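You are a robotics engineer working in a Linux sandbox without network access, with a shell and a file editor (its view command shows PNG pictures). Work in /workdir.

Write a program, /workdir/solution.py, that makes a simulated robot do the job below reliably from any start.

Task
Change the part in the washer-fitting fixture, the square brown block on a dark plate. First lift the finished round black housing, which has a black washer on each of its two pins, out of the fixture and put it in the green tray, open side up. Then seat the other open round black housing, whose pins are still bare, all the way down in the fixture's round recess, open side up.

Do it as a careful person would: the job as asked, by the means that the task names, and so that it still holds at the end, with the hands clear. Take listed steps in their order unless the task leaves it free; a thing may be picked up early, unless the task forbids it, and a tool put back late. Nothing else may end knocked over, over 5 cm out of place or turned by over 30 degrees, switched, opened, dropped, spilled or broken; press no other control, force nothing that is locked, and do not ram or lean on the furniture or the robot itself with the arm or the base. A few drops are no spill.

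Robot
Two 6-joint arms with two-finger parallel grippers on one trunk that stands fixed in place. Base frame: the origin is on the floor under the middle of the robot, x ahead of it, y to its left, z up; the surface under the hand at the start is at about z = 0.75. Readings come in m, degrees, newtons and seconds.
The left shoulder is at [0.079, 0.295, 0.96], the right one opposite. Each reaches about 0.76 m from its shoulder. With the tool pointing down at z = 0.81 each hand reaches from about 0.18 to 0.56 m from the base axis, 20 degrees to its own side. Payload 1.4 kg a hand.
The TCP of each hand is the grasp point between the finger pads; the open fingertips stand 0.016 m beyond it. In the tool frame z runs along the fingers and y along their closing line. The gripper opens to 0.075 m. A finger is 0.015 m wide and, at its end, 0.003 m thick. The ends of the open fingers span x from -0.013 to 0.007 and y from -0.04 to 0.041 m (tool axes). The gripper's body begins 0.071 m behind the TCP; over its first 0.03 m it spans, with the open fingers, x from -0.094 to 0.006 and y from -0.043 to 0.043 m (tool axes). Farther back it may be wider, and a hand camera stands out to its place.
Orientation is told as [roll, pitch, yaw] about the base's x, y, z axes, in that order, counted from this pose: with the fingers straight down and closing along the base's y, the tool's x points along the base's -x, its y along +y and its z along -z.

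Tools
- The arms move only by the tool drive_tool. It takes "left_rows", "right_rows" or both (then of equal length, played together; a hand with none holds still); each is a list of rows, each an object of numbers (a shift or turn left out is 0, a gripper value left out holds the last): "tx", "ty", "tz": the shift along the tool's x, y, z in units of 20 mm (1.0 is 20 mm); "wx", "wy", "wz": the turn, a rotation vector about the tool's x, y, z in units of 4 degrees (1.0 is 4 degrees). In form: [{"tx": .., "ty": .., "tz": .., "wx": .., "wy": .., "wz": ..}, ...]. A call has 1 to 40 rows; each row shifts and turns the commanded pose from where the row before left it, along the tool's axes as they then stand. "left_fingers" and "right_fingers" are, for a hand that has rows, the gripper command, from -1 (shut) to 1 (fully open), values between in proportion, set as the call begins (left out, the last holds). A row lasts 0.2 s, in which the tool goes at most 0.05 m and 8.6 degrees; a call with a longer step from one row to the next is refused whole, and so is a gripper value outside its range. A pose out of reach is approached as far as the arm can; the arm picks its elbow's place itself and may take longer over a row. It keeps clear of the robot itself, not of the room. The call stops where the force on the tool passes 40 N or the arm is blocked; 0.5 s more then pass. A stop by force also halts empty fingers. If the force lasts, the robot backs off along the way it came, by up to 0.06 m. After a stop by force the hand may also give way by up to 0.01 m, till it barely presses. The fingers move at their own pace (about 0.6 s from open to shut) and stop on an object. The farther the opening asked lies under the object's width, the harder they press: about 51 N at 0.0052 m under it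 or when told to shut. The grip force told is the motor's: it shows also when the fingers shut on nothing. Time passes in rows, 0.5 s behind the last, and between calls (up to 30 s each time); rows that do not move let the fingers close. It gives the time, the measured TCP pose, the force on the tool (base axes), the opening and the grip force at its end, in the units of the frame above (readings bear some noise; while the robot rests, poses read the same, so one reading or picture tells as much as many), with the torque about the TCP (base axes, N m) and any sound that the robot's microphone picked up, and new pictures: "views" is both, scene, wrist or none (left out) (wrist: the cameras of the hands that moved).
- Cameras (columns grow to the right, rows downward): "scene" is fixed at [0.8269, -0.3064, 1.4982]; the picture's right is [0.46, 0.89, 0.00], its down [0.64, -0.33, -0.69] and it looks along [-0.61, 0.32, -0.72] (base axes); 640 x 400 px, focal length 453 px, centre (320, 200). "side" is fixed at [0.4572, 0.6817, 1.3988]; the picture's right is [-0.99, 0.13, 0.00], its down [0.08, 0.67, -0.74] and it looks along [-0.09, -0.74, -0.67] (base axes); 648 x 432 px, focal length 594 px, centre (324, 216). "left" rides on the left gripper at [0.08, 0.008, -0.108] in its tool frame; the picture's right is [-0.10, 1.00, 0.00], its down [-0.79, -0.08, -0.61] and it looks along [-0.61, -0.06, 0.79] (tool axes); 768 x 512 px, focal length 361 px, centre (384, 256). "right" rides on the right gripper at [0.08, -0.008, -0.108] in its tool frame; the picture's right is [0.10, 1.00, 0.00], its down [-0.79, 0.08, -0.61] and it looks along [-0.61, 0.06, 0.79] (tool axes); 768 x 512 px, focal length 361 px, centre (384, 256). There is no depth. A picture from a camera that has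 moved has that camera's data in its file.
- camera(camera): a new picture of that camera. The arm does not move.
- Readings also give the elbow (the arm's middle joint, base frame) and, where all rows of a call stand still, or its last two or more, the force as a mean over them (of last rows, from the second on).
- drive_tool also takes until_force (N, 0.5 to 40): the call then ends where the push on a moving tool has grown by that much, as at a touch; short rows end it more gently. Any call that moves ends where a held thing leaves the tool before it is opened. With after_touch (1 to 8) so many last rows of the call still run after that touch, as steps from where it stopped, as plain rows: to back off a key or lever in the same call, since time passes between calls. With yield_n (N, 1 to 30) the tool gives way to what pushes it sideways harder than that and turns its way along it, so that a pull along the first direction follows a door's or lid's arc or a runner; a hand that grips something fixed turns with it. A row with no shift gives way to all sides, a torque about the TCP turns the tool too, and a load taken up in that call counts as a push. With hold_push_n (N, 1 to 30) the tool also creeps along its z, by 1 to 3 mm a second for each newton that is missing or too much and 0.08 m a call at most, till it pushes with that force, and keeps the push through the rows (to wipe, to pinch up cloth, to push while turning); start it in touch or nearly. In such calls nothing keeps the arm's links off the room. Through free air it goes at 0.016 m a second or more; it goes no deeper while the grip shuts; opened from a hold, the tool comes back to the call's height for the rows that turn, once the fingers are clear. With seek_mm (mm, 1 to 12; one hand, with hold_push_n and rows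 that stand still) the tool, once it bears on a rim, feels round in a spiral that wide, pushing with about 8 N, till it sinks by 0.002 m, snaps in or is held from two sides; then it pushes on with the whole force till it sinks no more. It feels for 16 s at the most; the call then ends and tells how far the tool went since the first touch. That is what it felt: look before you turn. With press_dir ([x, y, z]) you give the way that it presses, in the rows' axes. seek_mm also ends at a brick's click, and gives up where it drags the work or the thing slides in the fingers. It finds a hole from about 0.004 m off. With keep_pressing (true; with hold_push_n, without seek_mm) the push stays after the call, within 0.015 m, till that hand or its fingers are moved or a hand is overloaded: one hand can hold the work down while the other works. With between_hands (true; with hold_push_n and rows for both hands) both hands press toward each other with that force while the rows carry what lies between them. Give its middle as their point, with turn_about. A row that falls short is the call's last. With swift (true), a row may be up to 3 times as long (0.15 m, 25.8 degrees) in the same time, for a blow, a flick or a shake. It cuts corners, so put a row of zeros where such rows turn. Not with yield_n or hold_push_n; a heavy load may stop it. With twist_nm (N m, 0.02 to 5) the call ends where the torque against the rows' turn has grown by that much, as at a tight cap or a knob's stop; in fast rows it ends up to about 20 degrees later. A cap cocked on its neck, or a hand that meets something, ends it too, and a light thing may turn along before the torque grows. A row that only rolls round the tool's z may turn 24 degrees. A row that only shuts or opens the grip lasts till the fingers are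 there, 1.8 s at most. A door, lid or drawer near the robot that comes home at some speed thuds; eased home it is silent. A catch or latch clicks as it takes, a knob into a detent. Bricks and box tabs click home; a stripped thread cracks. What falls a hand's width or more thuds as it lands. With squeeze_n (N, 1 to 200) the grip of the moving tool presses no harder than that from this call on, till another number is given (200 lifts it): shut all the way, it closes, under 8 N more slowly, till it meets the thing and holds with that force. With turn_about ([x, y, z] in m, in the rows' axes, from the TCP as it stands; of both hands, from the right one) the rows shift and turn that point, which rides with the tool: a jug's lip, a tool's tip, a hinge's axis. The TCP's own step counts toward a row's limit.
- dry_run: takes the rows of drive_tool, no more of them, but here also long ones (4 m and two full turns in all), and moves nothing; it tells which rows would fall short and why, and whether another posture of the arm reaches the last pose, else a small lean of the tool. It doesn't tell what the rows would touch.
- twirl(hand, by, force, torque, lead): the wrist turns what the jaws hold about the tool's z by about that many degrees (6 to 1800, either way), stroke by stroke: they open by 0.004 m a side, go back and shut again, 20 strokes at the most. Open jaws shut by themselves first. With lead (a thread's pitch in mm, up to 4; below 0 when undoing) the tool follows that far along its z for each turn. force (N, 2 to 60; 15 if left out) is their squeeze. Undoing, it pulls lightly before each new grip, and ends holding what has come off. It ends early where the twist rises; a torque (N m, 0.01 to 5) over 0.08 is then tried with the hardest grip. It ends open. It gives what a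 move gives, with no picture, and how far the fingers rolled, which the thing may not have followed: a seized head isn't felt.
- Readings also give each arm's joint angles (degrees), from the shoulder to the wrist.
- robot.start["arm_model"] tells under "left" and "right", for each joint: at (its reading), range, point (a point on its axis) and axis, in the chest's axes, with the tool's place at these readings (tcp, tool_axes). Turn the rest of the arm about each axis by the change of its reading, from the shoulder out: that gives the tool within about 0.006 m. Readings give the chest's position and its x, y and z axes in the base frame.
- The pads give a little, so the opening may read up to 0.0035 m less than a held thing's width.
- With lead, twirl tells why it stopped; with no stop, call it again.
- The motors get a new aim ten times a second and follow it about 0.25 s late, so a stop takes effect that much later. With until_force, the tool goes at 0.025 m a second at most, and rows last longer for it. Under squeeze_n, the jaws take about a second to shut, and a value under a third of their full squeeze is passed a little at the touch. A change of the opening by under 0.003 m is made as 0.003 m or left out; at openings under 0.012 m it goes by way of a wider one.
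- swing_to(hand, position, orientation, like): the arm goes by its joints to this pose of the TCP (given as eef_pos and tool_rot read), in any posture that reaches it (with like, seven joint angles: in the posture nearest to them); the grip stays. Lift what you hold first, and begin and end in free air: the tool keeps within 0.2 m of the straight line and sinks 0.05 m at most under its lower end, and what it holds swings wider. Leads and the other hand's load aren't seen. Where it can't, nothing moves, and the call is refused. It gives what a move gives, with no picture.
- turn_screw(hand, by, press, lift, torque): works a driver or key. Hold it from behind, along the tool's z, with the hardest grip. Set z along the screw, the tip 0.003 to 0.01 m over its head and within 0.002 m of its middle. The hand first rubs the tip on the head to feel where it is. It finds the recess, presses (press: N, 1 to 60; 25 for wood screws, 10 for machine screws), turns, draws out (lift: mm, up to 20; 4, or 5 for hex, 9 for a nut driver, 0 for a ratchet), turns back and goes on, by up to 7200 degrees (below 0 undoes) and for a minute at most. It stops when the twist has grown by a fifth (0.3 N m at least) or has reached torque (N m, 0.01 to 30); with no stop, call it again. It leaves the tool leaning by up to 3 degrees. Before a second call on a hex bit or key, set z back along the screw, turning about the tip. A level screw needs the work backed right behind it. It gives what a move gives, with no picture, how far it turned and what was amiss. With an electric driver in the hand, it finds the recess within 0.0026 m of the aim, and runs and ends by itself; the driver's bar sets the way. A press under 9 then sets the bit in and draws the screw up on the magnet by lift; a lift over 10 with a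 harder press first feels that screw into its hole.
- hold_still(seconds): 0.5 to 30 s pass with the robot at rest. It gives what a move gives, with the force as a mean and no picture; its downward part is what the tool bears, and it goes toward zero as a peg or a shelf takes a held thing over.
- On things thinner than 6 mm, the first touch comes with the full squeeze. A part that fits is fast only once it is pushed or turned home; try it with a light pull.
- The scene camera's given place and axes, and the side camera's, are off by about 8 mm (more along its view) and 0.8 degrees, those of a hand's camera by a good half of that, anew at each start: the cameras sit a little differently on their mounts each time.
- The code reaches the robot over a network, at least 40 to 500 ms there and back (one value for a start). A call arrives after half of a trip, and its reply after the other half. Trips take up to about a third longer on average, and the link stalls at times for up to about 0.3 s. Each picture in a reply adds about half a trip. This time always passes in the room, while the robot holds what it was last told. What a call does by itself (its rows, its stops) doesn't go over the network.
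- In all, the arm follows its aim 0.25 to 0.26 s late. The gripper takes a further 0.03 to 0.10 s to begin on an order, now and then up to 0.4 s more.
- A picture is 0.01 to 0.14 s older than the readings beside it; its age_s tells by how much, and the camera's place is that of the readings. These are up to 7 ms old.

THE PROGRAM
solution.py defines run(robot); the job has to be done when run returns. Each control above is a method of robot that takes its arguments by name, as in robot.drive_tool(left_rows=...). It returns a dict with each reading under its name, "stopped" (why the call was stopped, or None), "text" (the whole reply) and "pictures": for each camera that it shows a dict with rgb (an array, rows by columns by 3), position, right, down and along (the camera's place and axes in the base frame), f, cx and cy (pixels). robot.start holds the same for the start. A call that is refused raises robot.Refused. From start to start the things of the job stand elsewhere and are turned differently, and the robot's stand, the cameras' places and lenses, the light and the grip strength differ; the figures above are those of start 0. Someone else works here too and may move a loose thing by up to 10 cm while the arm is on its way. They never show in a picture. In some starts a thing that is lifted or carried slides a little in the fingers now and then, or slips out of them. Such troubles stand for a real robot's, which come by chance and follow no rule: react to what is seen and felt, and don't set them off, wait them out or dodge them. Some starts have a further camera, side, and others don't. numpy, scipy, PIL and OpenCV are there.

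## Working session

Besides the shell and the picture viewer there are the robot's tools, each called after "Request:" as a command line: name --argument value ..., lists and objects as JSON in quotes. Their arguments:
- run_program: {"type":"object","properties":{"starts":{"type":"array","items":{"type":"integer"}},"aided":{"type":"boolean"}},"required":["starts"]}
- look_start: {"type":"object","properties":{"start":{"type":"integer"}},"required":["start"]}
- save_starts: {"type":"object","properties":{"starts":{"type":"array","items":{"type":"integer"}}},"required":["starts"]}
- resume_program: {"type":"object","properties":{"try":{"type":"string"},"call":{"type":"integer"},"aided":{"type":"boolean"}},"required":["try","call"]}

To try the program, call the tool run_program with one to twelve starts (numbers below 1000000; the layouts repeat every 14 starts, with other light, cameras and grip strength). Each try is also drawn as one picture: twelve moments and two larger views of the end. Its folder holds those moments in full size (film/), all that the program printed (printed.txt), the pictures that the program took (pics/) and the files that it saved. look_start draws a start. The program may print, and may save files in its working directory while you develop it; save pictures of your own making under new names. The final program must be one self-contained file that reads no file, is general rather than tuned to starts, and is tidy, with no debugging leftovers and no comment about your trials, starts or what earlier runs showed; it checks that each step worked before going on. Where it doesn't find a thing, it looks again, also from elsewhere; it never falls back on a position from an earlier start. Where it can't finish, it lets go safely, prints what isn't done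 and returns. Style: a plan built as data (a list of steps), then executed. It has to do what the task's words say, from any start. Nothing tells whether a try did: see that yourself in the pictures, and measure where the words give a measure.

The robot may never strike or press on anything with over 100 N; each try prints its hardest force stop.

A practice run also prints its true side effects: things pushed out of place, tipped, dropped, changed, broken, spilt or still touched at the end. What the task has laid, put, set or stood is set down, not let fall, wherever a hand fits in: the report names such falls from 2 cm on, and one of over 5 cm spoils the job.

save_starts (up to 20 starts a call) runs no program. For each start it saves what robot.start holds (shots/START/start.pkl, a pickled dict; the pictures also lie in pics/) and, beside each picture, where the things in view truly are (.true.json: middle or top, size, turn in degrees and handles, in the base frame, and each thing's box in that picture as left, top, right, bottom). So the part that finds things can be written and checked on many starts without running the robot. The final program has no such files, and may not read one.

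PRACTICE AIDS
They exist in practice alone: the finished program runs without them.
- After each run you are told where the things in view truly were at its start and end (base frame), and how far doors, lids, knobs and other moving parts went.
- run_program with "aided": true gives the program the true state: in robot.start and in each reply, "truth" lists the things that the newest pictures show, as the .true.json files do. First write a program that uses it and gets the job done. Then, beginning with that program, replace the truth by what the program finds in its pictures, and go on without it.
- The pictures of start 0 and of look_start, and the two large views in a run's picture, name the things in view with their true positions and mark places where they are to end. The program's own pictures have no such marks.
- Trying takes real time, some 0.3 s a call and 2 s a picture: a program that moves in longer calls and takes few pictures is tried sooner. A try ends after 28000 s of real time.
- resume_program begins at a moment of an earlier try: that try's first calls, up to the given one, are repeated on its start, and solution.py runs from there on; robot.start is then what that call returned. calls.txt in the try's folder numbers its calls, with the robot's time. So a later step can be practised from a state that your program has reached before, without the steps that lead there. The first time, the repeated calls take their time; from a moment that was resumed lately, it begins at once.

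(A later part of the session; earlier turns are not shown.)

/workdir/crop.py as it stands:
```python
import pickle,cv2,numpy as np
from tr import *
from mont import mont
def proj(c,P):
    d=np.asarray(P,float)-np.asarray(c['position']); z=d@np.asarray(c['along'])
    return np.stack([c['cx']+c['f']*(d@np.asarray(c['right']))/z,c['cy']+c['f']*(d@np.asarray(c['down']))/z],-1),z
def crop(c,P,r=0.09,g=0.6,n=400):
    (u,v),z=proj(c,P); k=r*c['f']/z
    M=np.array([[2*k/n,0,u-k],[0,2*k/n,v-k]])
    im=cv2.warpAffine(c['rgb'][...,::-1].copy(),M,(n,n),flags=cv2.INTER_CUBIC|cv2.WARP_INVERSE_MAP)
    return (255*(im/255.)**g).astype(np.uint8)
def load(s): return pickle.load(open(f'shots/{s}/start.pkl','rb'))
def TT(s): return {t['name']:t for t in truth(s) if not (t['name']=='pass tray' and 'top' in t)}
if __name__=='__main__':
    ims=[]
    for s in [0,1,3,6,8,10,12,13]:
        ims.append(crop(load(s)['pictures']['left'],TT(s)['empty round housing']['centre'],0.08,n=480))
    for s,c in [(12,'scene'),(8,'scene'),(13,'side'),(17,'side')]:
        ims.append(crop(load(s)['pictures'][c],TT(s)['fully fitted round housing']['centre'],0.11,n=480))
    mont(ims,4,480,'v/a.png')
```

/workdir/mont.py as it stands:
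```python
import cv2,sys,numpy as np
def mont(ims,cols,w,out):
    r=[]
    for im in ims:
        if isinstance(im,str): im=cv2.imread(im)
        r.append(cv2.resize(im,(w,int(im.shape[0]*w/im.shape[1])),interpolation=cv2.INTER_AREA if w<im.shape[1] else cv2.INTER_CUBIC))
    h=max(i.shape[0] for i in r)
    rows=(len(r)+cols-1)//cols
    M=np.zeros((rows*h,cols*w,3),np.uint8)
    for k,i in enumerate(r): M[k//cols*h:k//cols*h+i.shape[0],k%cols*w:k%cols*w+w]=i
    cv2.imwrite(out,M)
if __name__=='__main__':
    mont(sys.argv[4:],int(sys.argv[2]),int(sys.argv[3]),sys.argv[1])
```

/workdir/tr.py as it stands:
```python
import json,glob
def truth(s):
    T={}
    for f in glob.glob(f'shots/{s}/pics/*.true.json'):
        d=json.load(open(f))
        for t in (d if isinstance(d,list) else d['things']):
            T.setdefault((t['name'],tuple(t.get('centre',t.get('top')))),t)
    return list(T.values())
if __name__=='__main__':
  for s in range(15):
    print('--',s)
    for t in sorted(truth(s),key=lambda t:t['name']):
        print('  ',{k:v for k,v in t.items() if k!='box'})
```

View /workdir/v/a.png

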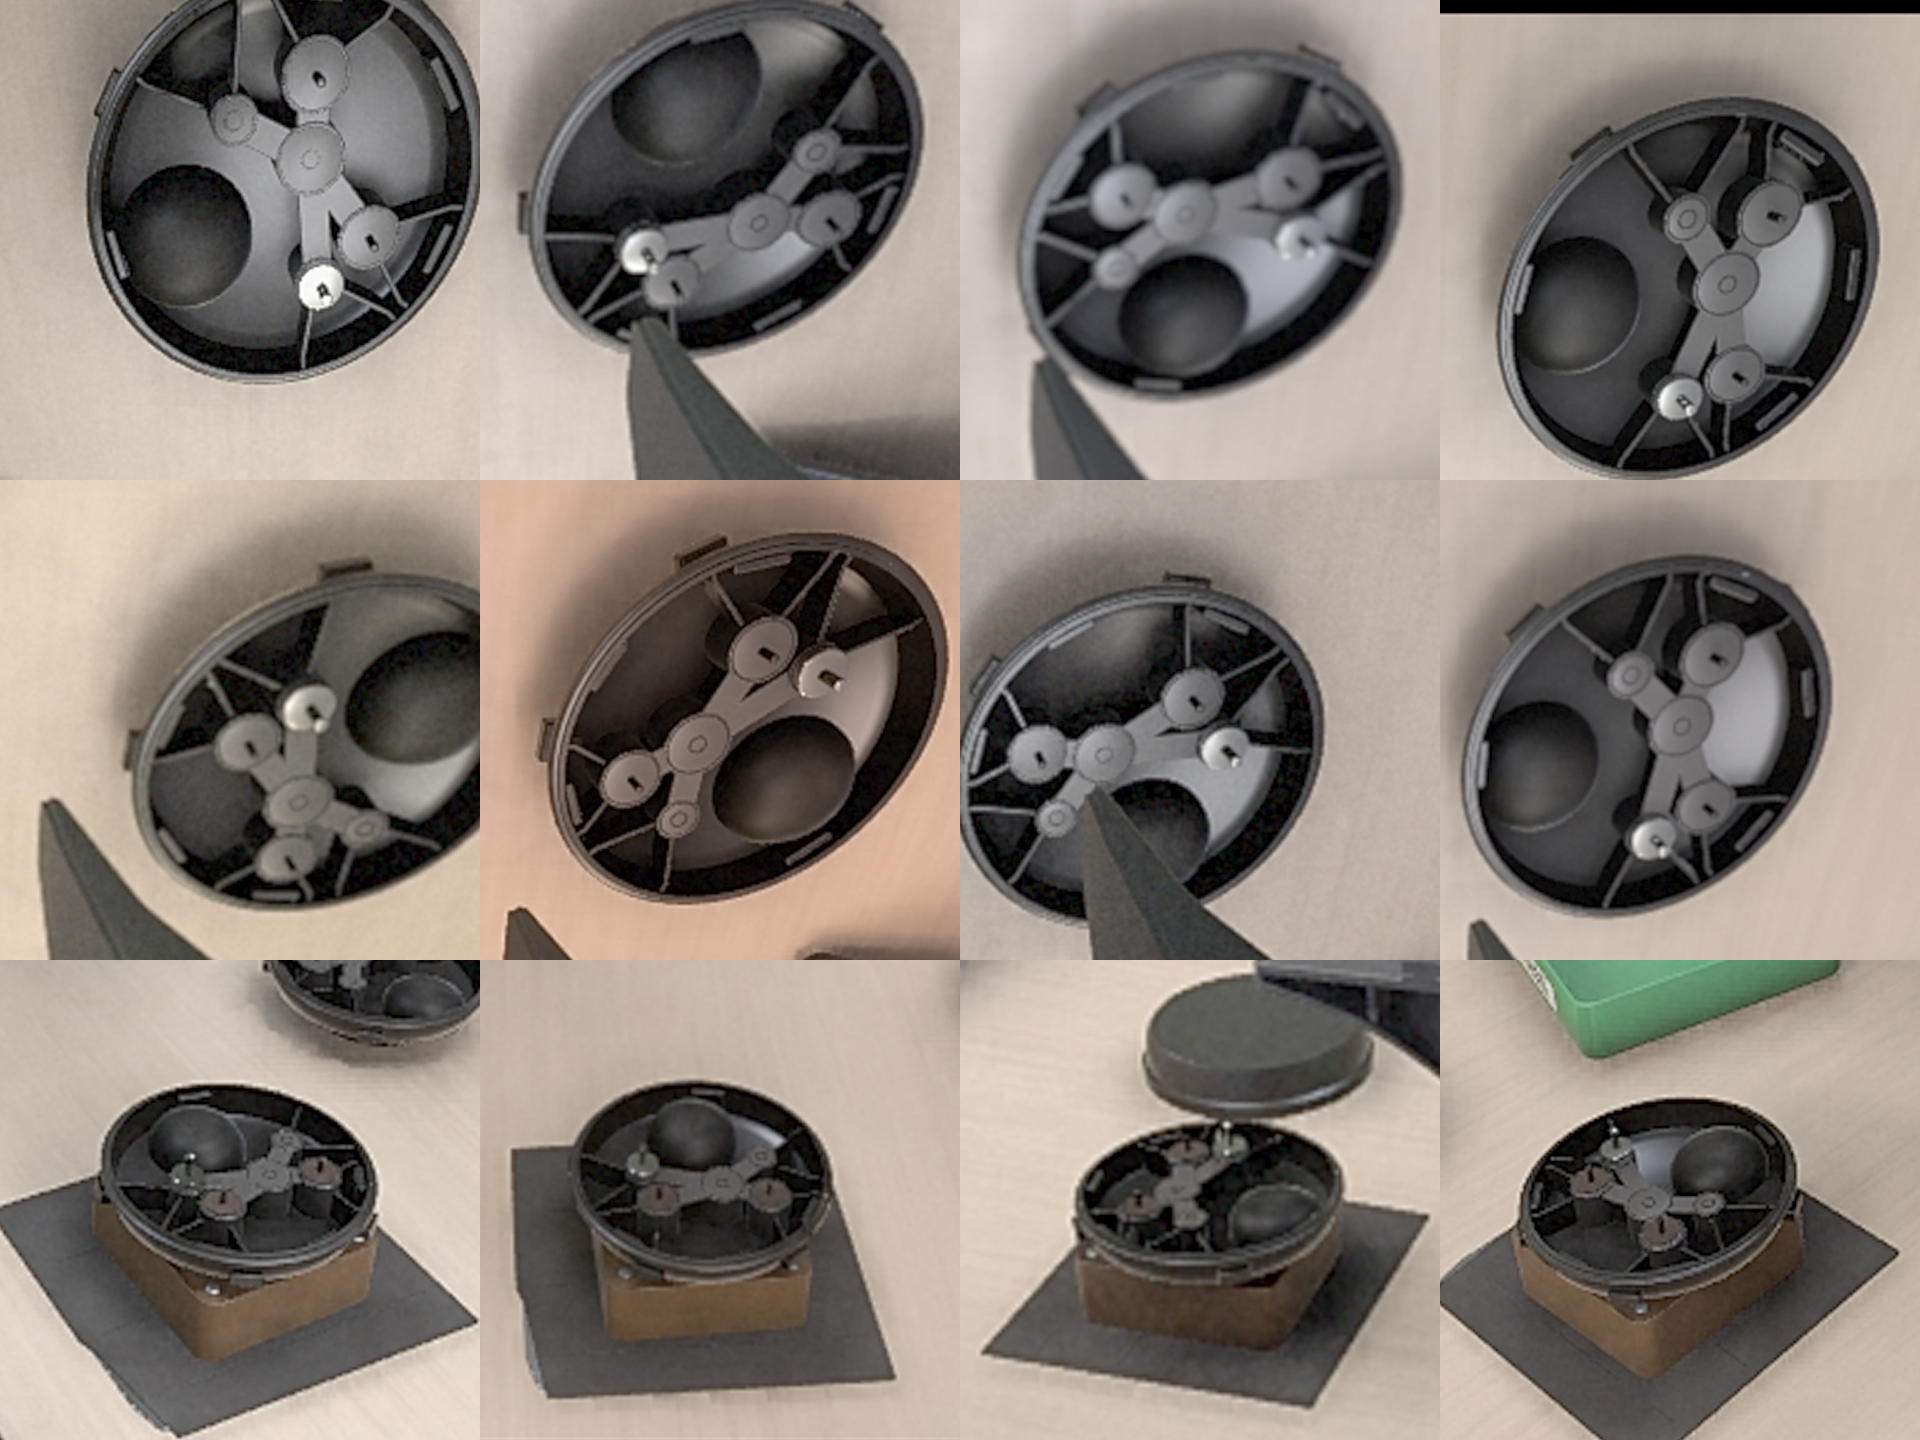

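```bash
cd /workdir; mkdir -p src; cat > src/kin.py <<'E'
import numpy as np
import cv2
from scipy.optimize import least_squares
from scipy.spatial.transform import Rotation

DOWN = np.diag([-1.0, 1.0, -1.0])
UP = np.array([0.0, 0.0, 1.0])


def rot(vector):
    return Rotation.from_rotvec(vector).as_matrix()


def rotvec(matrix):
    return Rotation.from_matrix(matrix).as_rotvec()


def from_rpy(rpy):
    return Rotation.from_euler("xyz", rpy, degrees=True).as_matrix() @ DOWN


def to_rpy(axes):
    return Rotation.from_matrix(axes @ DOWN).as_euler("xyz", degrees=True)


class Chain:
    def __init__(self, start, side):
        m = start["arm_model"][side]
        self.used = [i for i, a in enumerate(m["axis"]) if np.linalg.norm(a) > 0.5]
        chest = np.array(start["chest position"]); axes = np.array(start["chest axes"]).T
        self.at = np.radians(m["at"])[self.used]
        self.range = np.radians(m["range"])[self.used]
        self.point = np.array(m["point"])[self.used] @ axes.T + chest
        self.axis = np.array(m["axis"])[self.used] @ axes.T
        self.axis /= np.linalg.norm(self.axis, axis=1)[:, None]
        self.tcp = axes @ m["tcp"] + chest
        self.tool = Rotation.from_matrix(axes @ np.array(m["tool_axes"]).T).as_matrix()

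    def forward(self, q):
        R, t = np.eye(3), np.zeros(3)
        pts, axs = [], []
        for p, a, d in zip(self.point, self.axis, q - self.at):
            pts.append(R @ p + t); axs.append(R @ a)
            r = cv2.Rodrigues(a * d)[0]
            t = t + R @ (p - r @ p); R = R @ r
        tcp = R @ self.tcp + t
        pts, axs = np.array(pts), np.array(axs)
        J = np.vstack([np.cross(axs, tcp - pts).T, 0.2 * axs.T])
        return tcp, R @ self.tool, J

    def solve(self, p, R, q=None):
        q = (self.at if q is None else q).copy()
        for _ in range(60):
            a, A, J = self.forward(q)
            e = np.r_[p - a, 0.2 * cv2.Rodrigues(R @ A.T)[0].ravel()]
            if np.linalg.norm(e) < 2e-4:
                return q
            d = np.linalg.solve(J.T @ J + 1e-4 * np.eye(6), J.T @ e)
            q = np.clip(q + d * min(1, 0.5 / np.abs(d).max()), *self.range.T)
        return None
E
cat > t1.py <<'E'
exec(open('src/kin.py').read())
from crop import load
st=load(0)
ch=Chain(st,'right')
for z in (0.81,0.87):
  print('z',z)
  for pitch in (0,-10,-20,-30,-40):
    out=[]
    for yaw in (-110,-90,-60,-30,0,30,60,90,110):
        R=rot([0,0,np.radians(yaw)])@rot([0,np.radians(pitch),0])@DOWN
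        ok=[r for r in np.arange(0.1,0.8,0.01) if ch.solve(np.array([0.06+r,-0.3,z]),R) is not None]
        out.append(f'{yaw}:{min(ok):.2f}-{max(ok):.2f}' if ok else '-')
    print(pitch,out)
E
python3 t1.py
cat > t2.py <<'E'
from crop import *
ims=[]
for s in [0,6,10,13]:
    d=load(s); c=d['pictures']['left']; t=TT(s)['empty round housing']
    tt=[x for x in json.load(open(f'shots/{s}/pics/000_left.true.json'))['things'] if x['name']=='empty round housing'][0]
    print(tt['box'],proj(c,t['centre'])[0],c['f'])
for s in range(20):
    d=load(s); print(s,[(k,c['f'],c['rgb'].shape[:2]) for k,c in d['pictures'].items()])
E
python3 t2.py
```

```text
z 0.81
0 ['-110:0.10-0.54', '-90:0.10-0.52', '-60:0.10-0.50', '-30:0.10-0.48', '0:0.10-0.48', '30:0.10-0.48', '60:0.10-0.50', '90:0.10-0.52', '110:0.10-0.54']
-10 ['-110:0.10-0.52', '-90:0.10-0.52', '-60:0.10-0.52', '-30:0.10-0.52', '0:0.10-0.52', '30:0.10-0.52', '60:0.10-0.52', '90:0.10-0.52', '110:0.10-0.52']
-20 ['-110:0.12-0.50', '-90:0.10-0.52', '-60:0.10-0.54', '-30:0.10-0.56', '0:0.10-0.56', '30:0.10-0.56', '60:0.10-0.54', '90:0.10-0.52', '110:0.13-0.50']
-30 ['-', '-90:0.10-0.52', '-60:0.10-0.56', '-30:0.10-0.60', '0:0.14-0.61', '30:0.10-0.60', '60:0.10-0.56', '90:0.10-0.52', '-']
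-40 ['-', '-90:0.18-0.51', '-60:0.10-0.58', '-30:0.16-0.63', '0:0.20-0.65', '30:0.16-0.63', '60:0.10-0.58', '90:0.18-0.51', '-']
z 0.87
0 ['-110:0.10-0.52', '-90:0.10-0.50', '-60:0.10-0.48', '-30:0.10-0.47', '0:0.10-0.46', '30:0.10-0.47', '60:0.10-0.48', '90:0.10-0.50', '110:0.10-0.52']
-10 ['-110:0.10-0.50', '-90:0.10-0.51', '-60:0.10-0.51', '-30:0.10-0.51', '0:0.10-0.51', '30:0.10-0.51', '60:0.10-0.51', '90:0.10-0.51', '110:0.10-0.50']
-20 ['-110:0.12-0.48', '-90:0.10-0.50', '-60:0.10-0.53', '-30:0.10-0.54', '0:0.10-0.55', '30:0.10-0.54', '60:0.10-0.53', '90:0.10-0.50', '110:0.13-0.48']
-30 ['-', '-90:0.10-0.50', '-60:0.10-0.55', '-30:0.10-0.58', '0:0.10-0.59', '30:0.10-0.58', '60:0.10-0.55', '90:0.10-0.50', '-']
-40 ['-', '-90:0.18-0.49', '-60:0.10-0.57', '-30:0.10-0.62', '0:0.11-0.64', '30:0.10-0.62', '60:0.10-0.57', '90:0.18-0.49', '-']
[364, 0, 532, 163] [428.75506017 102.30104424] 360.9
[463, 35, 626, 198] [540.9246309  95.4644321] 360.9
[504, 58, 670, 208] [577.87192523 133.64689313] 360.9
[462, 57, 614, 206] [551.49739744 124.34852716] 360.9
0 [('scene', 453.4, (400, 640)), ('right', 360.9, (512, 768)), ('left', 360.9, (512, 768)), ('side', 593.5, (432, 648))]
1 [('scene', 549.5, (400, 640)), ('right', 360.9, (512, 768)), ('left', 360.9, (512, 768)), ('side', 537.8, (432, 648))]
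2 [('scene', 549.5, (400, 640)), ('right', 360.9, (512, 768)), ('left', 360.9, (512, 768)), ('side', 593.5, (432, 648))]
3 [('scene', 505.8, (400, 640)), ('right', 360.9, (512, 768)), ('left', 360.9, (512, 768)), ('side', 593.5, (432, 648))]
4 [('scene', 549.5, (400, 640)), ('right', 360.9, (512, 768)), ('left', 360.9, (512, 768)), ('side', 593.5, (432, 648))]
5 [('scene', 549.5, (400, 640)), ('right', 360.9, (512, 768)), ('left', 360.9, (512, 768)), ('side', 593.5, (432, 648))]
6 [('scene', 549.5, (400, 640)), ('right', 360.9, (512, 768)), ('left', 360.9, (512, 768)), ('side', 561.8, (432, 648))]
7 [('scene', 549.5, (400, 640)), ('right', 360.9, (512, 768)), ('left', 360.9, (512, 768)), ('side', 446.2, (432, 648))]
8 [('scene', 549.5, (400, 640)), ('right', 360.9, (512, 768)), ('left', 360.9, (512, 768)), ('side', 593.5, (432, 648))]
9 [('scene', 541.1, (400, 640)), ('right', 360.9, (512, 768)), ('left', 360.9, (512, 768)), ('side', 479.4, (432, 648))]
10 [('scene', 435.9, (400, 640)), ('right', 360.9, (512, 768)), ('left', 360.9, (512, 768)), ('side', 593.5, (432, 648))]
11 [('scene', 549.5, (400, 640)), ('right', 360.9, (512, 768)), ('left', 360.9, (512, 768)), ('side', 593.5, (432, 648))]
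12 [('scene', 533.6, (400, 640)), ('right', 360.9, (512, 768)), ('left', 360.9, (512, 768)), ('side', 593.5, (432, 648))]
13 [('scene', 549.5, (400, 640)), ('right', 360.9, (512, 768)), ('left', 360.9, (512, 768)), ('side', 530.1, (432, 648))]
14 [('scene', 468.5, (400, 640)), ('right', 360.9, (512, 768)), ('left', 360.9, (512, 768)), ('side', 575.1, (432, 648))]
15 [('scene', 478.3, (400, 640)), ('right', 360.9, (512, 768)), ('left', 360.9, (512, 768)), ('side', 419.6, (432, 648))]
16 [('scene', 549.5, (400, 640)), ('right', 360.9, (512, 768)), ('left', 360.9, (512, 768)), ('side', 593.5, (432, 648))]
17 [('scene', 549.5, (400, 640)), ('right', 360.9, (512, 768)), ('left', 360.9, (512, 768)), ('side', 593.5, (432, 648))]
18 [('scene', 549.5, (400, 640)), ('right', 360.9, (512, 768)), ('left', 360.9, (512, 768)), ('side', 593.5, (432, 648))]
19 [('scene', 549.5, (400, 640)), ('right', 360.9, (512, 768)), ('left', 360.9, (512, 768)), ('side', 589.7, (432, 648))]
```

```bash
cd /workdir; cat > src/explib.py <<'E'

import pickle, os
class Ex:
    def __init__(s, robot):
        s.r = robot; s.last = robot.start; s.log = [("start", robot.start)]
        s.cmd = {h: s.pose(h) for h in ("left", "right")}
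        s.T = {t['name']: t for t in robot.start.get('truth', []) if not (t['name']=='pass tray' and 'top' in t)}
    def pose(s, h):
        return np.array(s.last[h + "_eef_pos"]), from_rpy(s.last[h + "_tool_rot"])
    def note(s, tag, rep, h=None):
        s.log.append((tag, rep))
        if "left_eef_pos" in rep: s.last = rep
        if h:
            p, R = s.pose(h)
            print(len(s.log)-1, tag, h, 't', rep['t'], 'p', p, 'err', np.round(1000*(p - s.cmd[h][0]), 1), np.round(np.degrees(rotvec(R @ s.cmd[h][1].T)), 1), 'F', rep[h + "_force"], 'w', rep[h+'_grip_width'], rep[h+'_grasp_force'], rep['stopped'])
        return rep
    def go(s, h, p, R, step=0.025, tag='go', still=0, **kw):
        p0, R0 = s.cmd[h]; p = np.array(p, float)
        w = rotvec(R0.T @ R)
        n = int(max(1, np.ceil(np.linalg.norm(p - p0) / step), np.ceil(np.degrees(np.linalg.norm(w)) / 6)))
        rows = []
        for k in range(n):
            t = (R0 @ rot(w * k / n)).T @ (p - p0) / n / 0.02; a = np.degrees(w) / n / 4
            rows.append(dict(zip(("tx", "ty", "tz", "wx", "wy", "wz"), map(float, [*t, *a]))))
        rows += [{"tx":0.0}]*still
        if 'fingers' in kw: kw[h + '_fingers'] = kw.pop('fingers')
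        s.cmd[h] = (p, R)
        return s.note(tag, s.r.drive_tool(**{h + "_rows": rows}, **kw), h)
    def save(s):
        pickle.dump(s.log, open("log.pkl", "wb"))
def ori(yaw, pitch, roll=0):
    return from_rpy([roll, pitch, yaw])
E
cat > src/e1.py <<'E'

def run(robot):
    e = Ex(robot)
    print(os.getcwd(), os.listdir('.'))
    H = np.array(e.T['empty round housing']['centre']); F = np.array(e.T['fully fitted round housing']['centre'])
    def view(h, P, yaw, pitch, d, up):
        R = ori(yaw, pitch)
        a = np.radians(37.7 - up)
        ray = R @ np.array([-np.sin(a), 0, np.cos(a)])
        p = P - d * ray - R @ np.array([0.08, 0, -0.108])
        e.go(h, p, R, views='wrist', tag='view')
    try:
        view('left', H, 0, 20, 0.22, 15)
        print(e.last['text'])
        rep = e.note('cam', robot.camera(camera='left')); print(rep.keys(), rep['text'])
        view('left', H, 60, 15, 0.2, 15)
        view('left', H, -60, 15, 0.2, 15)
        view('left', H, -100, 15, 0.2, 15)
        view('left', H, 0, 0, 0.22, 15)
        view('left', H, 0, -30, 0.28, 15)
        e.go('left', [0.25,0.3,0.95], ori(0,0))
        view('right', F, 30, 0, 0.25, 15)
        view('right', F, 30, -20, 0.25, 15)
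        e.go('right', [0.38,-0.03,0.88], ori(35,-35), views='both')
        e.go('right', [0.38,-0.03,0.81], ori(35,-35), views='both')
        e.note('cam', robot.camera(camera='side'))
        e.go('right', [0.38,-0.03,0.81], ori(35,-35), fingers=-1, still=4, views='wrist')
        e.go('left', [0.27,0.2,0.9], ori(-60,-30), views='wrist')
        e.go('right', [0.38,-0.03,0.9], ori(35,-35), views='wrist')
        e.note('cam', robot.camera(camera='left'))
    finally:
        e.save()
E
cat src/kin.py src/explib.py src/e1.py > solution.py
```

```text
(no output)
```

Request:
run_program --starts '[0]' --aided true

```text
start 0: the program ran to its end; ended at 37 s after 17 calls; force stops 0; side effects: housing was dragged, not carried; picture: runs/002_start0/film.png
truly, at the start (base frame, m): fully fitted round housing middle [0.52, 0.069, 0.8], turned -90.0 degrees; pass tray top [0.347, -0.189, 0.754], turned 40.0 degrees; empty round housing middle [0.33, 0.255, 0.775], turned 21.0 degrees; brown nest top [0.52, 0.07, 0.775], turned -90.0 degrees; rubber washer middle [0.541, 0.099, 0.81], turned -90.0 degrees; pass tray middle [0.347, -0.189, 0.77], turned 40.0 degrees; rubber washer middle [0.541, 0.049, 0.81], turned -90.0 degrees; brown nest fixture middle [0.523, 0.066, 0.769], turned -90.0 degrees; tablet button middle [0.63, 0.342, 0.761], slid to -0.0 (shut 0.0, open 0.001); tablet middle [0.596, 0.446, 0.799], turned -9.0 degrees; housing cover middle [0.595, -0.14, 0.765], turned -90.0 degrees
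truly, at the end (base frame, m): fully fitted round housing middle [0.52, 0.069, 0.8], turned -90.0 degrees; pass tray top [0.347, -0.189, 0.754], turned 40.0 degrees; empty round housing middle [0.345, 0.198, 0.775], turned 22.0 degrees; brown nest top [0.52, 0.07, 0.775], turned -90.0 degrees; rubber washer middle [0.541, 0.099, 0.81], turned -90.0 degrees; pass tray middle [0.347, -0.189, 0.77], turned 40.0 degrees; brown nest fixture middle [0.523, 0.066, 0.769], turned -90.0 degrees; rubber washer middle [0.541, 0.049, 0.81], turned -90.0 degrees; tablet button middle [0.63, 0.342, 0.761], slid to -0.0 (shut 0.0, open 0.001); tablet middle [0.596, 0.446, 0.799], turned -9.0 degrees
truly, parts that move: tablet button slides from 0 (shut) to 1 (open) mm: -0 at the start, -0 to -0 on the way, -0 at the end; black box lid turns from 0 (shut) to 170 (open) degrees: -0 at the start, -0 to -0 on the way, -0 at the end
3555 0.2549 0.8686] err [-2.4 -0.1  2.7] [ 0.6 -0.2  0.1] F [-4.3, 0.5, 0.7] w 0.075 0.1 None
t: 1.8
left_eef_pos: [0.3555, 0.2549, 0.8686]
left_tool_rot: [0.6, 19.8, 0.3]
left_force: [-4.3, 0.5, 0.7]
left_torque: [0.05, 0.02, 0.05]
left_grip_width: 0.075
left_grasp_force: 0.1
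left_joint angles: [6.7, 38.4, 0.0, 85.5, 75.8, 88.2, 6.5]
left_elbow: [0.2431, 0.279, 1.1669]
right_eef_pos: [0.2666, -0.0599, 1.0122]
right_tool_rot: [0.0, -0.2, 0.0]
right_force: [-0.4, 0.1, 0.6]
right_torque: [-0.02, -0.02, -0.02]
right_grip_width: 0.075
right_grasp_force: 0.0
right_joint angles: [43.9, 17.1, 0.0, 77.4, 85.3, 90.2, 43.8]
right_elbow: [0.13, -0.232, 1.212]
left joints allow a turn about the tool's z of: [130.0, -110.0]
chest position: [-0.0001, 0.0001, 0.9601]
chest axes: [[1.0, 0.0, 0.0], [0.0, 1.0, 0.0], [0.0, 0.0, 1.0]]
dict_keys(['stopped', 'text', 'taken', 'truth', 'pictures']) taken
3 view left t 5.3 p [0.3397 0.2748 0.847 ] err [-1.6  0.3 -1.2] [ 0.4  0.7 -0.5] F [0.0, -1.1, 0.2] w 0.075 0.1 None
4 view left t 10.3 p [0.3411 0.2356 0.8459] err [-0.2  0.1 -2.3] [-0.1  0.8  0.3] F [6.1, -2.8, -2.2] w 0.075 0.0 None
5 view left t 12.7 p [0.3249 0.2322 0.846 ] err [-1.2 -0.6 -2.2] [-0.1  0.5  0.4] F [3.5, -1.6, -1.0] w 0.075 0.1 None
6 view left t 17.1 p [0.3248 0.2558 0.8689] err [-0.3  0.8 -1.1] [ 0.3  0.3 -0.7] F [4.8, -0.4, 0.7] w 0.075 0.1 None
7 view left t 18.9 p [0.2631 0.2548 0.8854] err [32.6 -0.2 -5.7] [-0.6  9.2 -0.3] F [3.3, 0.6, 1.3] w 0.075 0.0 None
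8 go left t 21.0 p [0.288  0.3    0.9391] err [ 38.    0.  -10.9] [0.2 9.3 0.1] F [-5.4, -0.5, -2.9] w 0.075 0.0 None
9 view right t 22.6 p [ 0.3331 -0.025   0.987 ] err [-172.6  -85.8   64.4] [  0.4  -0.6 -21.5] F [-5.0, -4.2, -3.5] w 0.075 0.1 None
10 view right t 24.3 p [ 0.2954 -0.0301  0.9679] err [-174.9  -70.4   58.3] [  0.1   0.3 -21.2] F [5.2, 4.6, 2.8] w 0.075 0.1 None
11 go right t 26.3 p [ 0.1863 -0.0631  0.941 ] err [-193.7  -33.1   61. ] [ -0.1   0.1 -21. ] F [1.9, 5.0, 1.7] w 0.075 0.0 None
12 go right t 28.0 p [ 0.1854 -0.0623  0.8758] err [-194.6  -32.3   65.8] [  0.9   0.1 -21. ] F [0.4, -0.2, 2.9] w 0.075 0.0 None
14 go right t 30.9 p [ 0.1855 -0.0627  0.8753] err [-194.5  -32.7   65.3] [  0.7  -0.  -21. ] F [-0.3, -0.4, 1.7] w 0.0 25.8 None
15 go left t 34.3 p [0.3008 0.201  0.8861] err [ 30.8   1.  -13.9] [0.1 9.9 0.5] F [1.5, 0.7, 0.6] w 0.075 0.1 None
16 go right t 36.1 p [ 0.1844 -0.0643  0.9572] err [-195.6  -34.3   57.2] [ -0.5   0.2 -20.9] F [2.0, 0.0, -2.6] w 0.0 26.1 None
```

```bash
cd /workdir; ls runs runs/002_start0 runs/002_start0/pics; cat runs/002_start0/calls.txt | cut -c1-200; head -3 runs/002_start0/printed.txt; python3 -c "
import pickle
L=pickle.load(open('runs/002_start0/log.pkl','rb'))
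for i in (7,9,10,11): print(i,[l for l in L[i][1]['text'].split('\n') if not l.startswith(('left_','right_','chest'))], [k for k in L[i][1] if not k.startswith(('left_','right_'))], L[i][1]['left_joint angles'], L[i][1]['right_joint angles'])
"
```

```text
runs:
002_start0

runs/002_start0:
calls.txt
film
film.png
log.pkl
pics
printed.txt
solution.py

runs/002_start0/pics:
000_left.json
000_left.png
000_right.json
000_right.png
000_scene.json
000_scene.png
000_side.json
000_side.png
001_left.json
001_left.png
002_left.json
002_left.png
003_left.json
003_left.png
005_left.json
005_left.png
006_left.json
006_left.png
008_left.json
008_left.png
009_left.json
009_left.png
012_right.json
012_right.png
013_right.json
013_right.png
015_right.json
015_right.png
015_scene.json
015_scene.png
016_right.json
016_right.png
016_scene.json
016_scene.png
017_side.json
017_side.png
018_right.json
018_right.png
019_left.json
019_left.png
021_right.json
021_right.png
022_left.json
022_left.png
1 1.8 s drive_tool
2 2.2 s camera
3 5.3 s drive_tool
4 10.3 s drive_tool
5 12.7 s drive_tool
6 17.1 s drive_tool
7 18.9 s drive_tool
8 21.0 s drive_tool
9 22.6 s drive_tool
10 24.3 s drive_tool
11 26.3 s drive_tool
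12 28.0 s drive_tool
13 28.6 s camera
14 30.9 s drive_tool
15 34.3 s drive_tool
16 36.1 s drive_tool
17 36.5 s camera
/workdir/runs/002_start0 ['.link', 'solution.py', 'printed.txt', 'pics']
1 view left t 1.8 p [0.3555 0.2549 0.8686] err [-2.4 -0.1  2.7] [ 0.6 -0.2  0.1] F [-4.3, 0.5, 0.7] w 0.075 0.1 None
t: 1.8
7 ['t: 18.9', "left hand out of reach, approached as far as the arm can: row 4 (row 4: the arm would meet the robot's body; short by 0.011 m and 3.0 degrees)", "left joints allow a turn about the tool's z of: [0.0, -110.0]"] ['stopped', 'text', 't', 'left hand out of reach, approached as far as the arm can', "left joints allow a turn about the tool's z of", 'chest position', 'chest axes', 'truth', 'pictures'] [13.1, -21.0, 0.0, 143.4, 37.2, 94.0, 12.3] [43.9, 17.1, 0.0, 77.4, 85.3, 90.2, 43.8]
9 ['t: 22.6', 'right hand out of reach, approached as far as the arm can: row 4 (row 4: joint 4 at its end (1 is at the shoulder); short by 0.013 m and 1.0 degrees)', "right joints allow a turn about the tool's z of: [80.0, -10.0]"] ['stopped', 'text', 't', 'right hand out of reach, approached as far as the arm can', "right joints allow a turn about the tool's z of", 'chest position', 'chest axes', 'truth', 'pictures'] [0.0, 9.4, 0.0, 106.1, 73.7, 90.1, 0.1] [41.7, 35.7, 0.0, 55.8, 87.8, 90.2, 33.2]
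10 ['t: 24.3', "right joints allow a turn about the tool's z of: [80.0, -170.0]"] ['stopped', 'text', 't', "right joints allow a turn about the tool's z of", 'chest position', 'chest axes', 'truth', 'pictures'] [0.0, 9.4, 0.0, 106.0, 73.7, 90.1, 0.1] [50.4, 12.0, 0.0, 93.5, 59.3, 102.9, 40.0]
11 ['t: 26.3', "right joints allow a turn about the tool's z of: [60.0, -190.0]"] ['stopped', 'text', 't', "right joints allow a turn about the tool's z of", 'chest position', 'chest axes', 'truth', 'pictures'] [0.0, 9.4, 0.0, 106.0, 73.7, 90.1, 0.1] [72.7, -13.2, 0.0, 127.2, 46.2, 119.3, 53.4]
```

View /workdir/runs/002_start0/film.png

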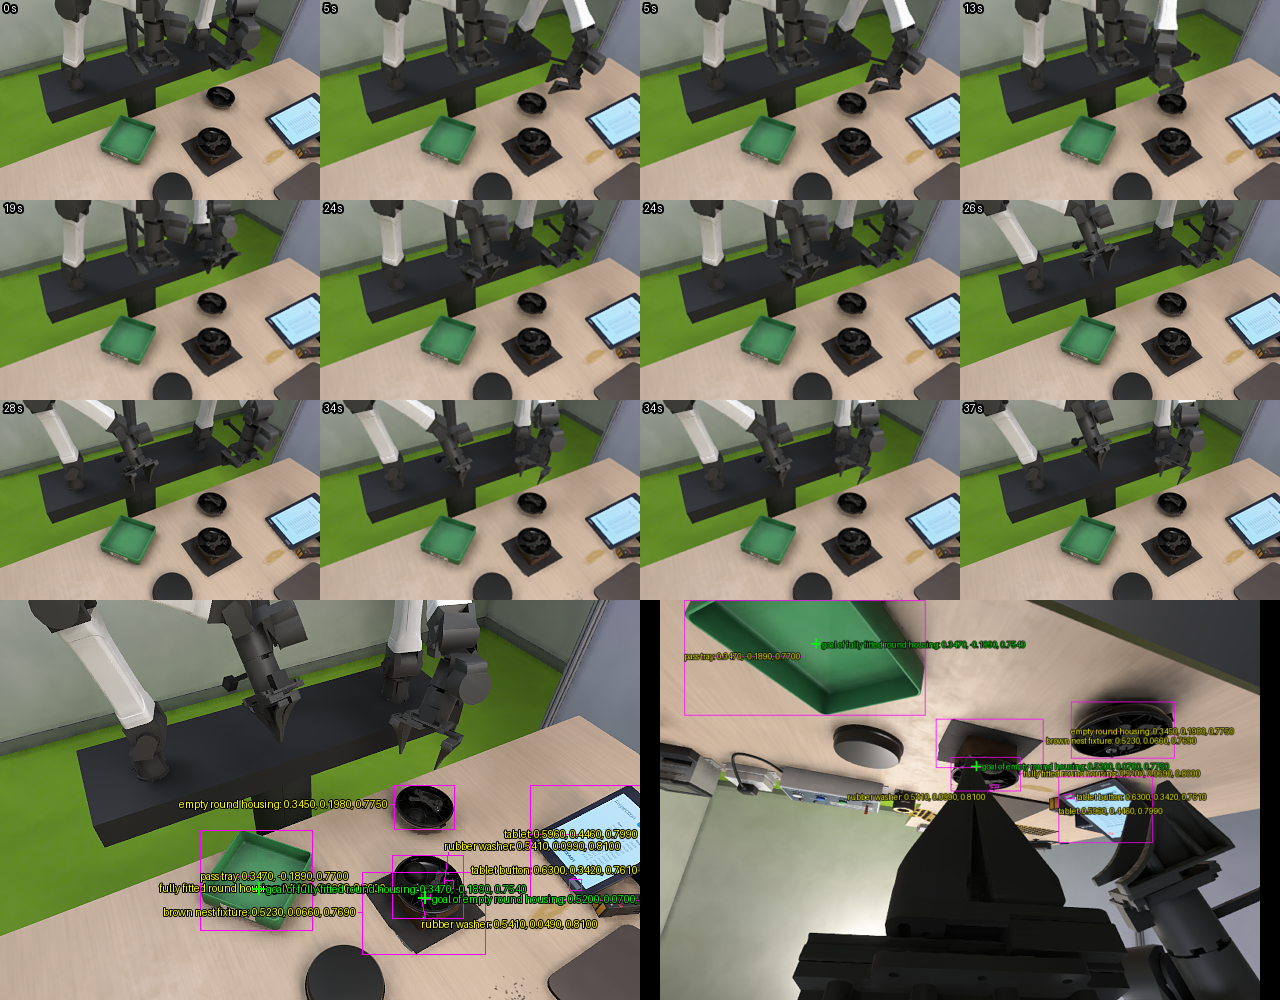

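```bash
cd /workdir; python3 - <<'E'
import pickle,numpy as np
from mont import mont
L=pickle.load(open('runs/002_start0/log.pkl','rb'))
ims=[]
for i,(tag,r) in enumerate(L):
    print(i,r.get('t'),[(t['centre'],t['yaw']) for t in r.get('truth',[]) if t['name'].startswith('empty')])
for i in (1,3,4,5,6,7):
    ims.append((255*(L[i][1]['pictures']['left']['rgb'][...,::-1]/255.)**0.6).astype(np.uint8))
mont(ims,3,640,'v/a.png')
E
```

```text
0 0.0 [([0.33, 0.255, 0.775], 21.0)]
1 1.8 [([0.33, 0.255, 0.775], 21.0)]
2 None [([0.33, 0.255, 0.775], 21.0)]
3 5.3 [([0.345, 0.198, 0.775], 22.0)]
4 10.3 [([0.345, 0.198, 0.775], 22.0)]
5 12.7 [([0.345, 0.198, 0.775], 22.0)]
6 17.1 [([0.345, 0.198, 0.775], 22.0)]
7 18.9 [([0.345, 0.198, 0.775], 22.0)]
8 21.0 [([0.345, 0.198, 0.775], 22.0)]
9 22.6 [([0.345, 0.198, 0.775], 22.0)]
10 24.3 [([0.345, 0.198, 0.775], 22.0)]
11 26.3 [([0.345, 0.198, 0.775], 22.0)]
12 28.0 [([0.345, 0.198, 0.775], 22.0)]
13 None [([0.345, 0.198, 0.775], 22.0)]
14 30.9 [([0.345, 0.198, 0.775], 22.0)]
15 34.3 [([0.345, 0.198, 0.775], 22.0)]
16 36.1 [([0.345, 0.198, 0.775], 22.0)]
17 None [([0.345, 0.198, 0.775], 22.0)]
```

View /workdir/v/a.png

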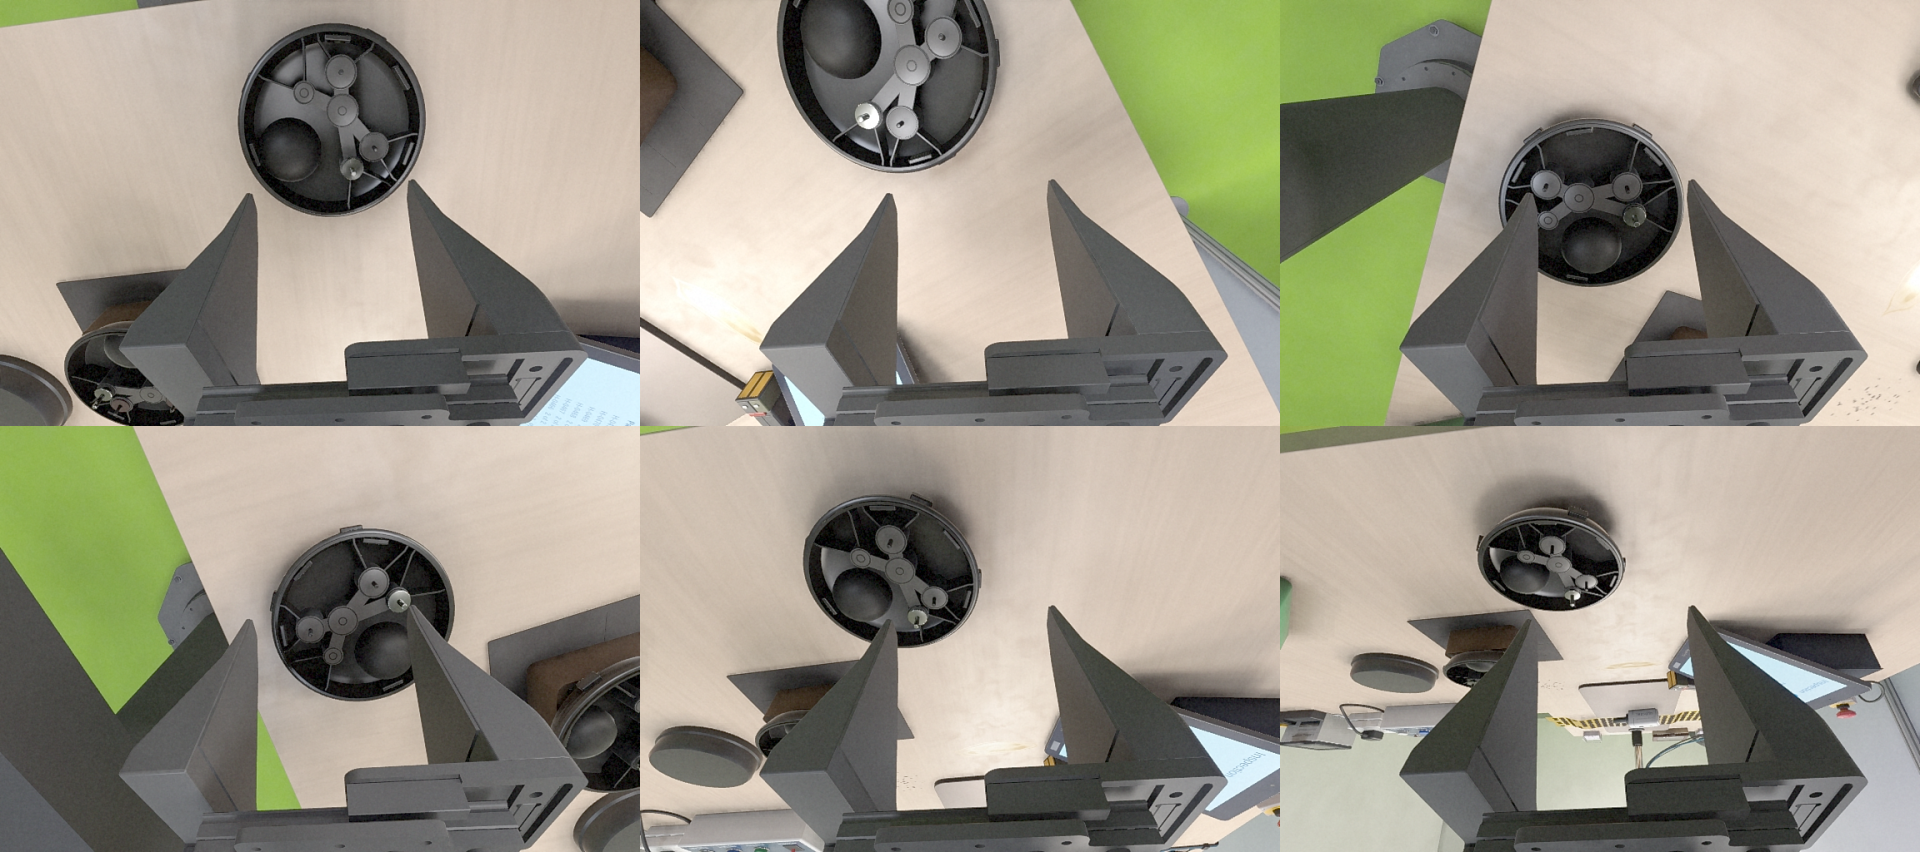

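```bash
cd /workdir; python3 - <<'E'
import pickle,numpy as np,cv2
from mont import mont
L=pickle.load(open('runs/002_start0/log.pkl','rb'))
ims=[]
for i,(x,y) in ((1,(270,15)),(4,(245,115)),(5,(235,95)),(6,(170,45))):
    im=(255*(L[i][1]['pictures']['left']['rgb'][...,::-1]/255.)**0.5).astype(np.uint8)
    ims.append(im[y:y+260,x:x+260])
mont(ims,2,780,'v/a.png')
E
```

```text
(no output)
```

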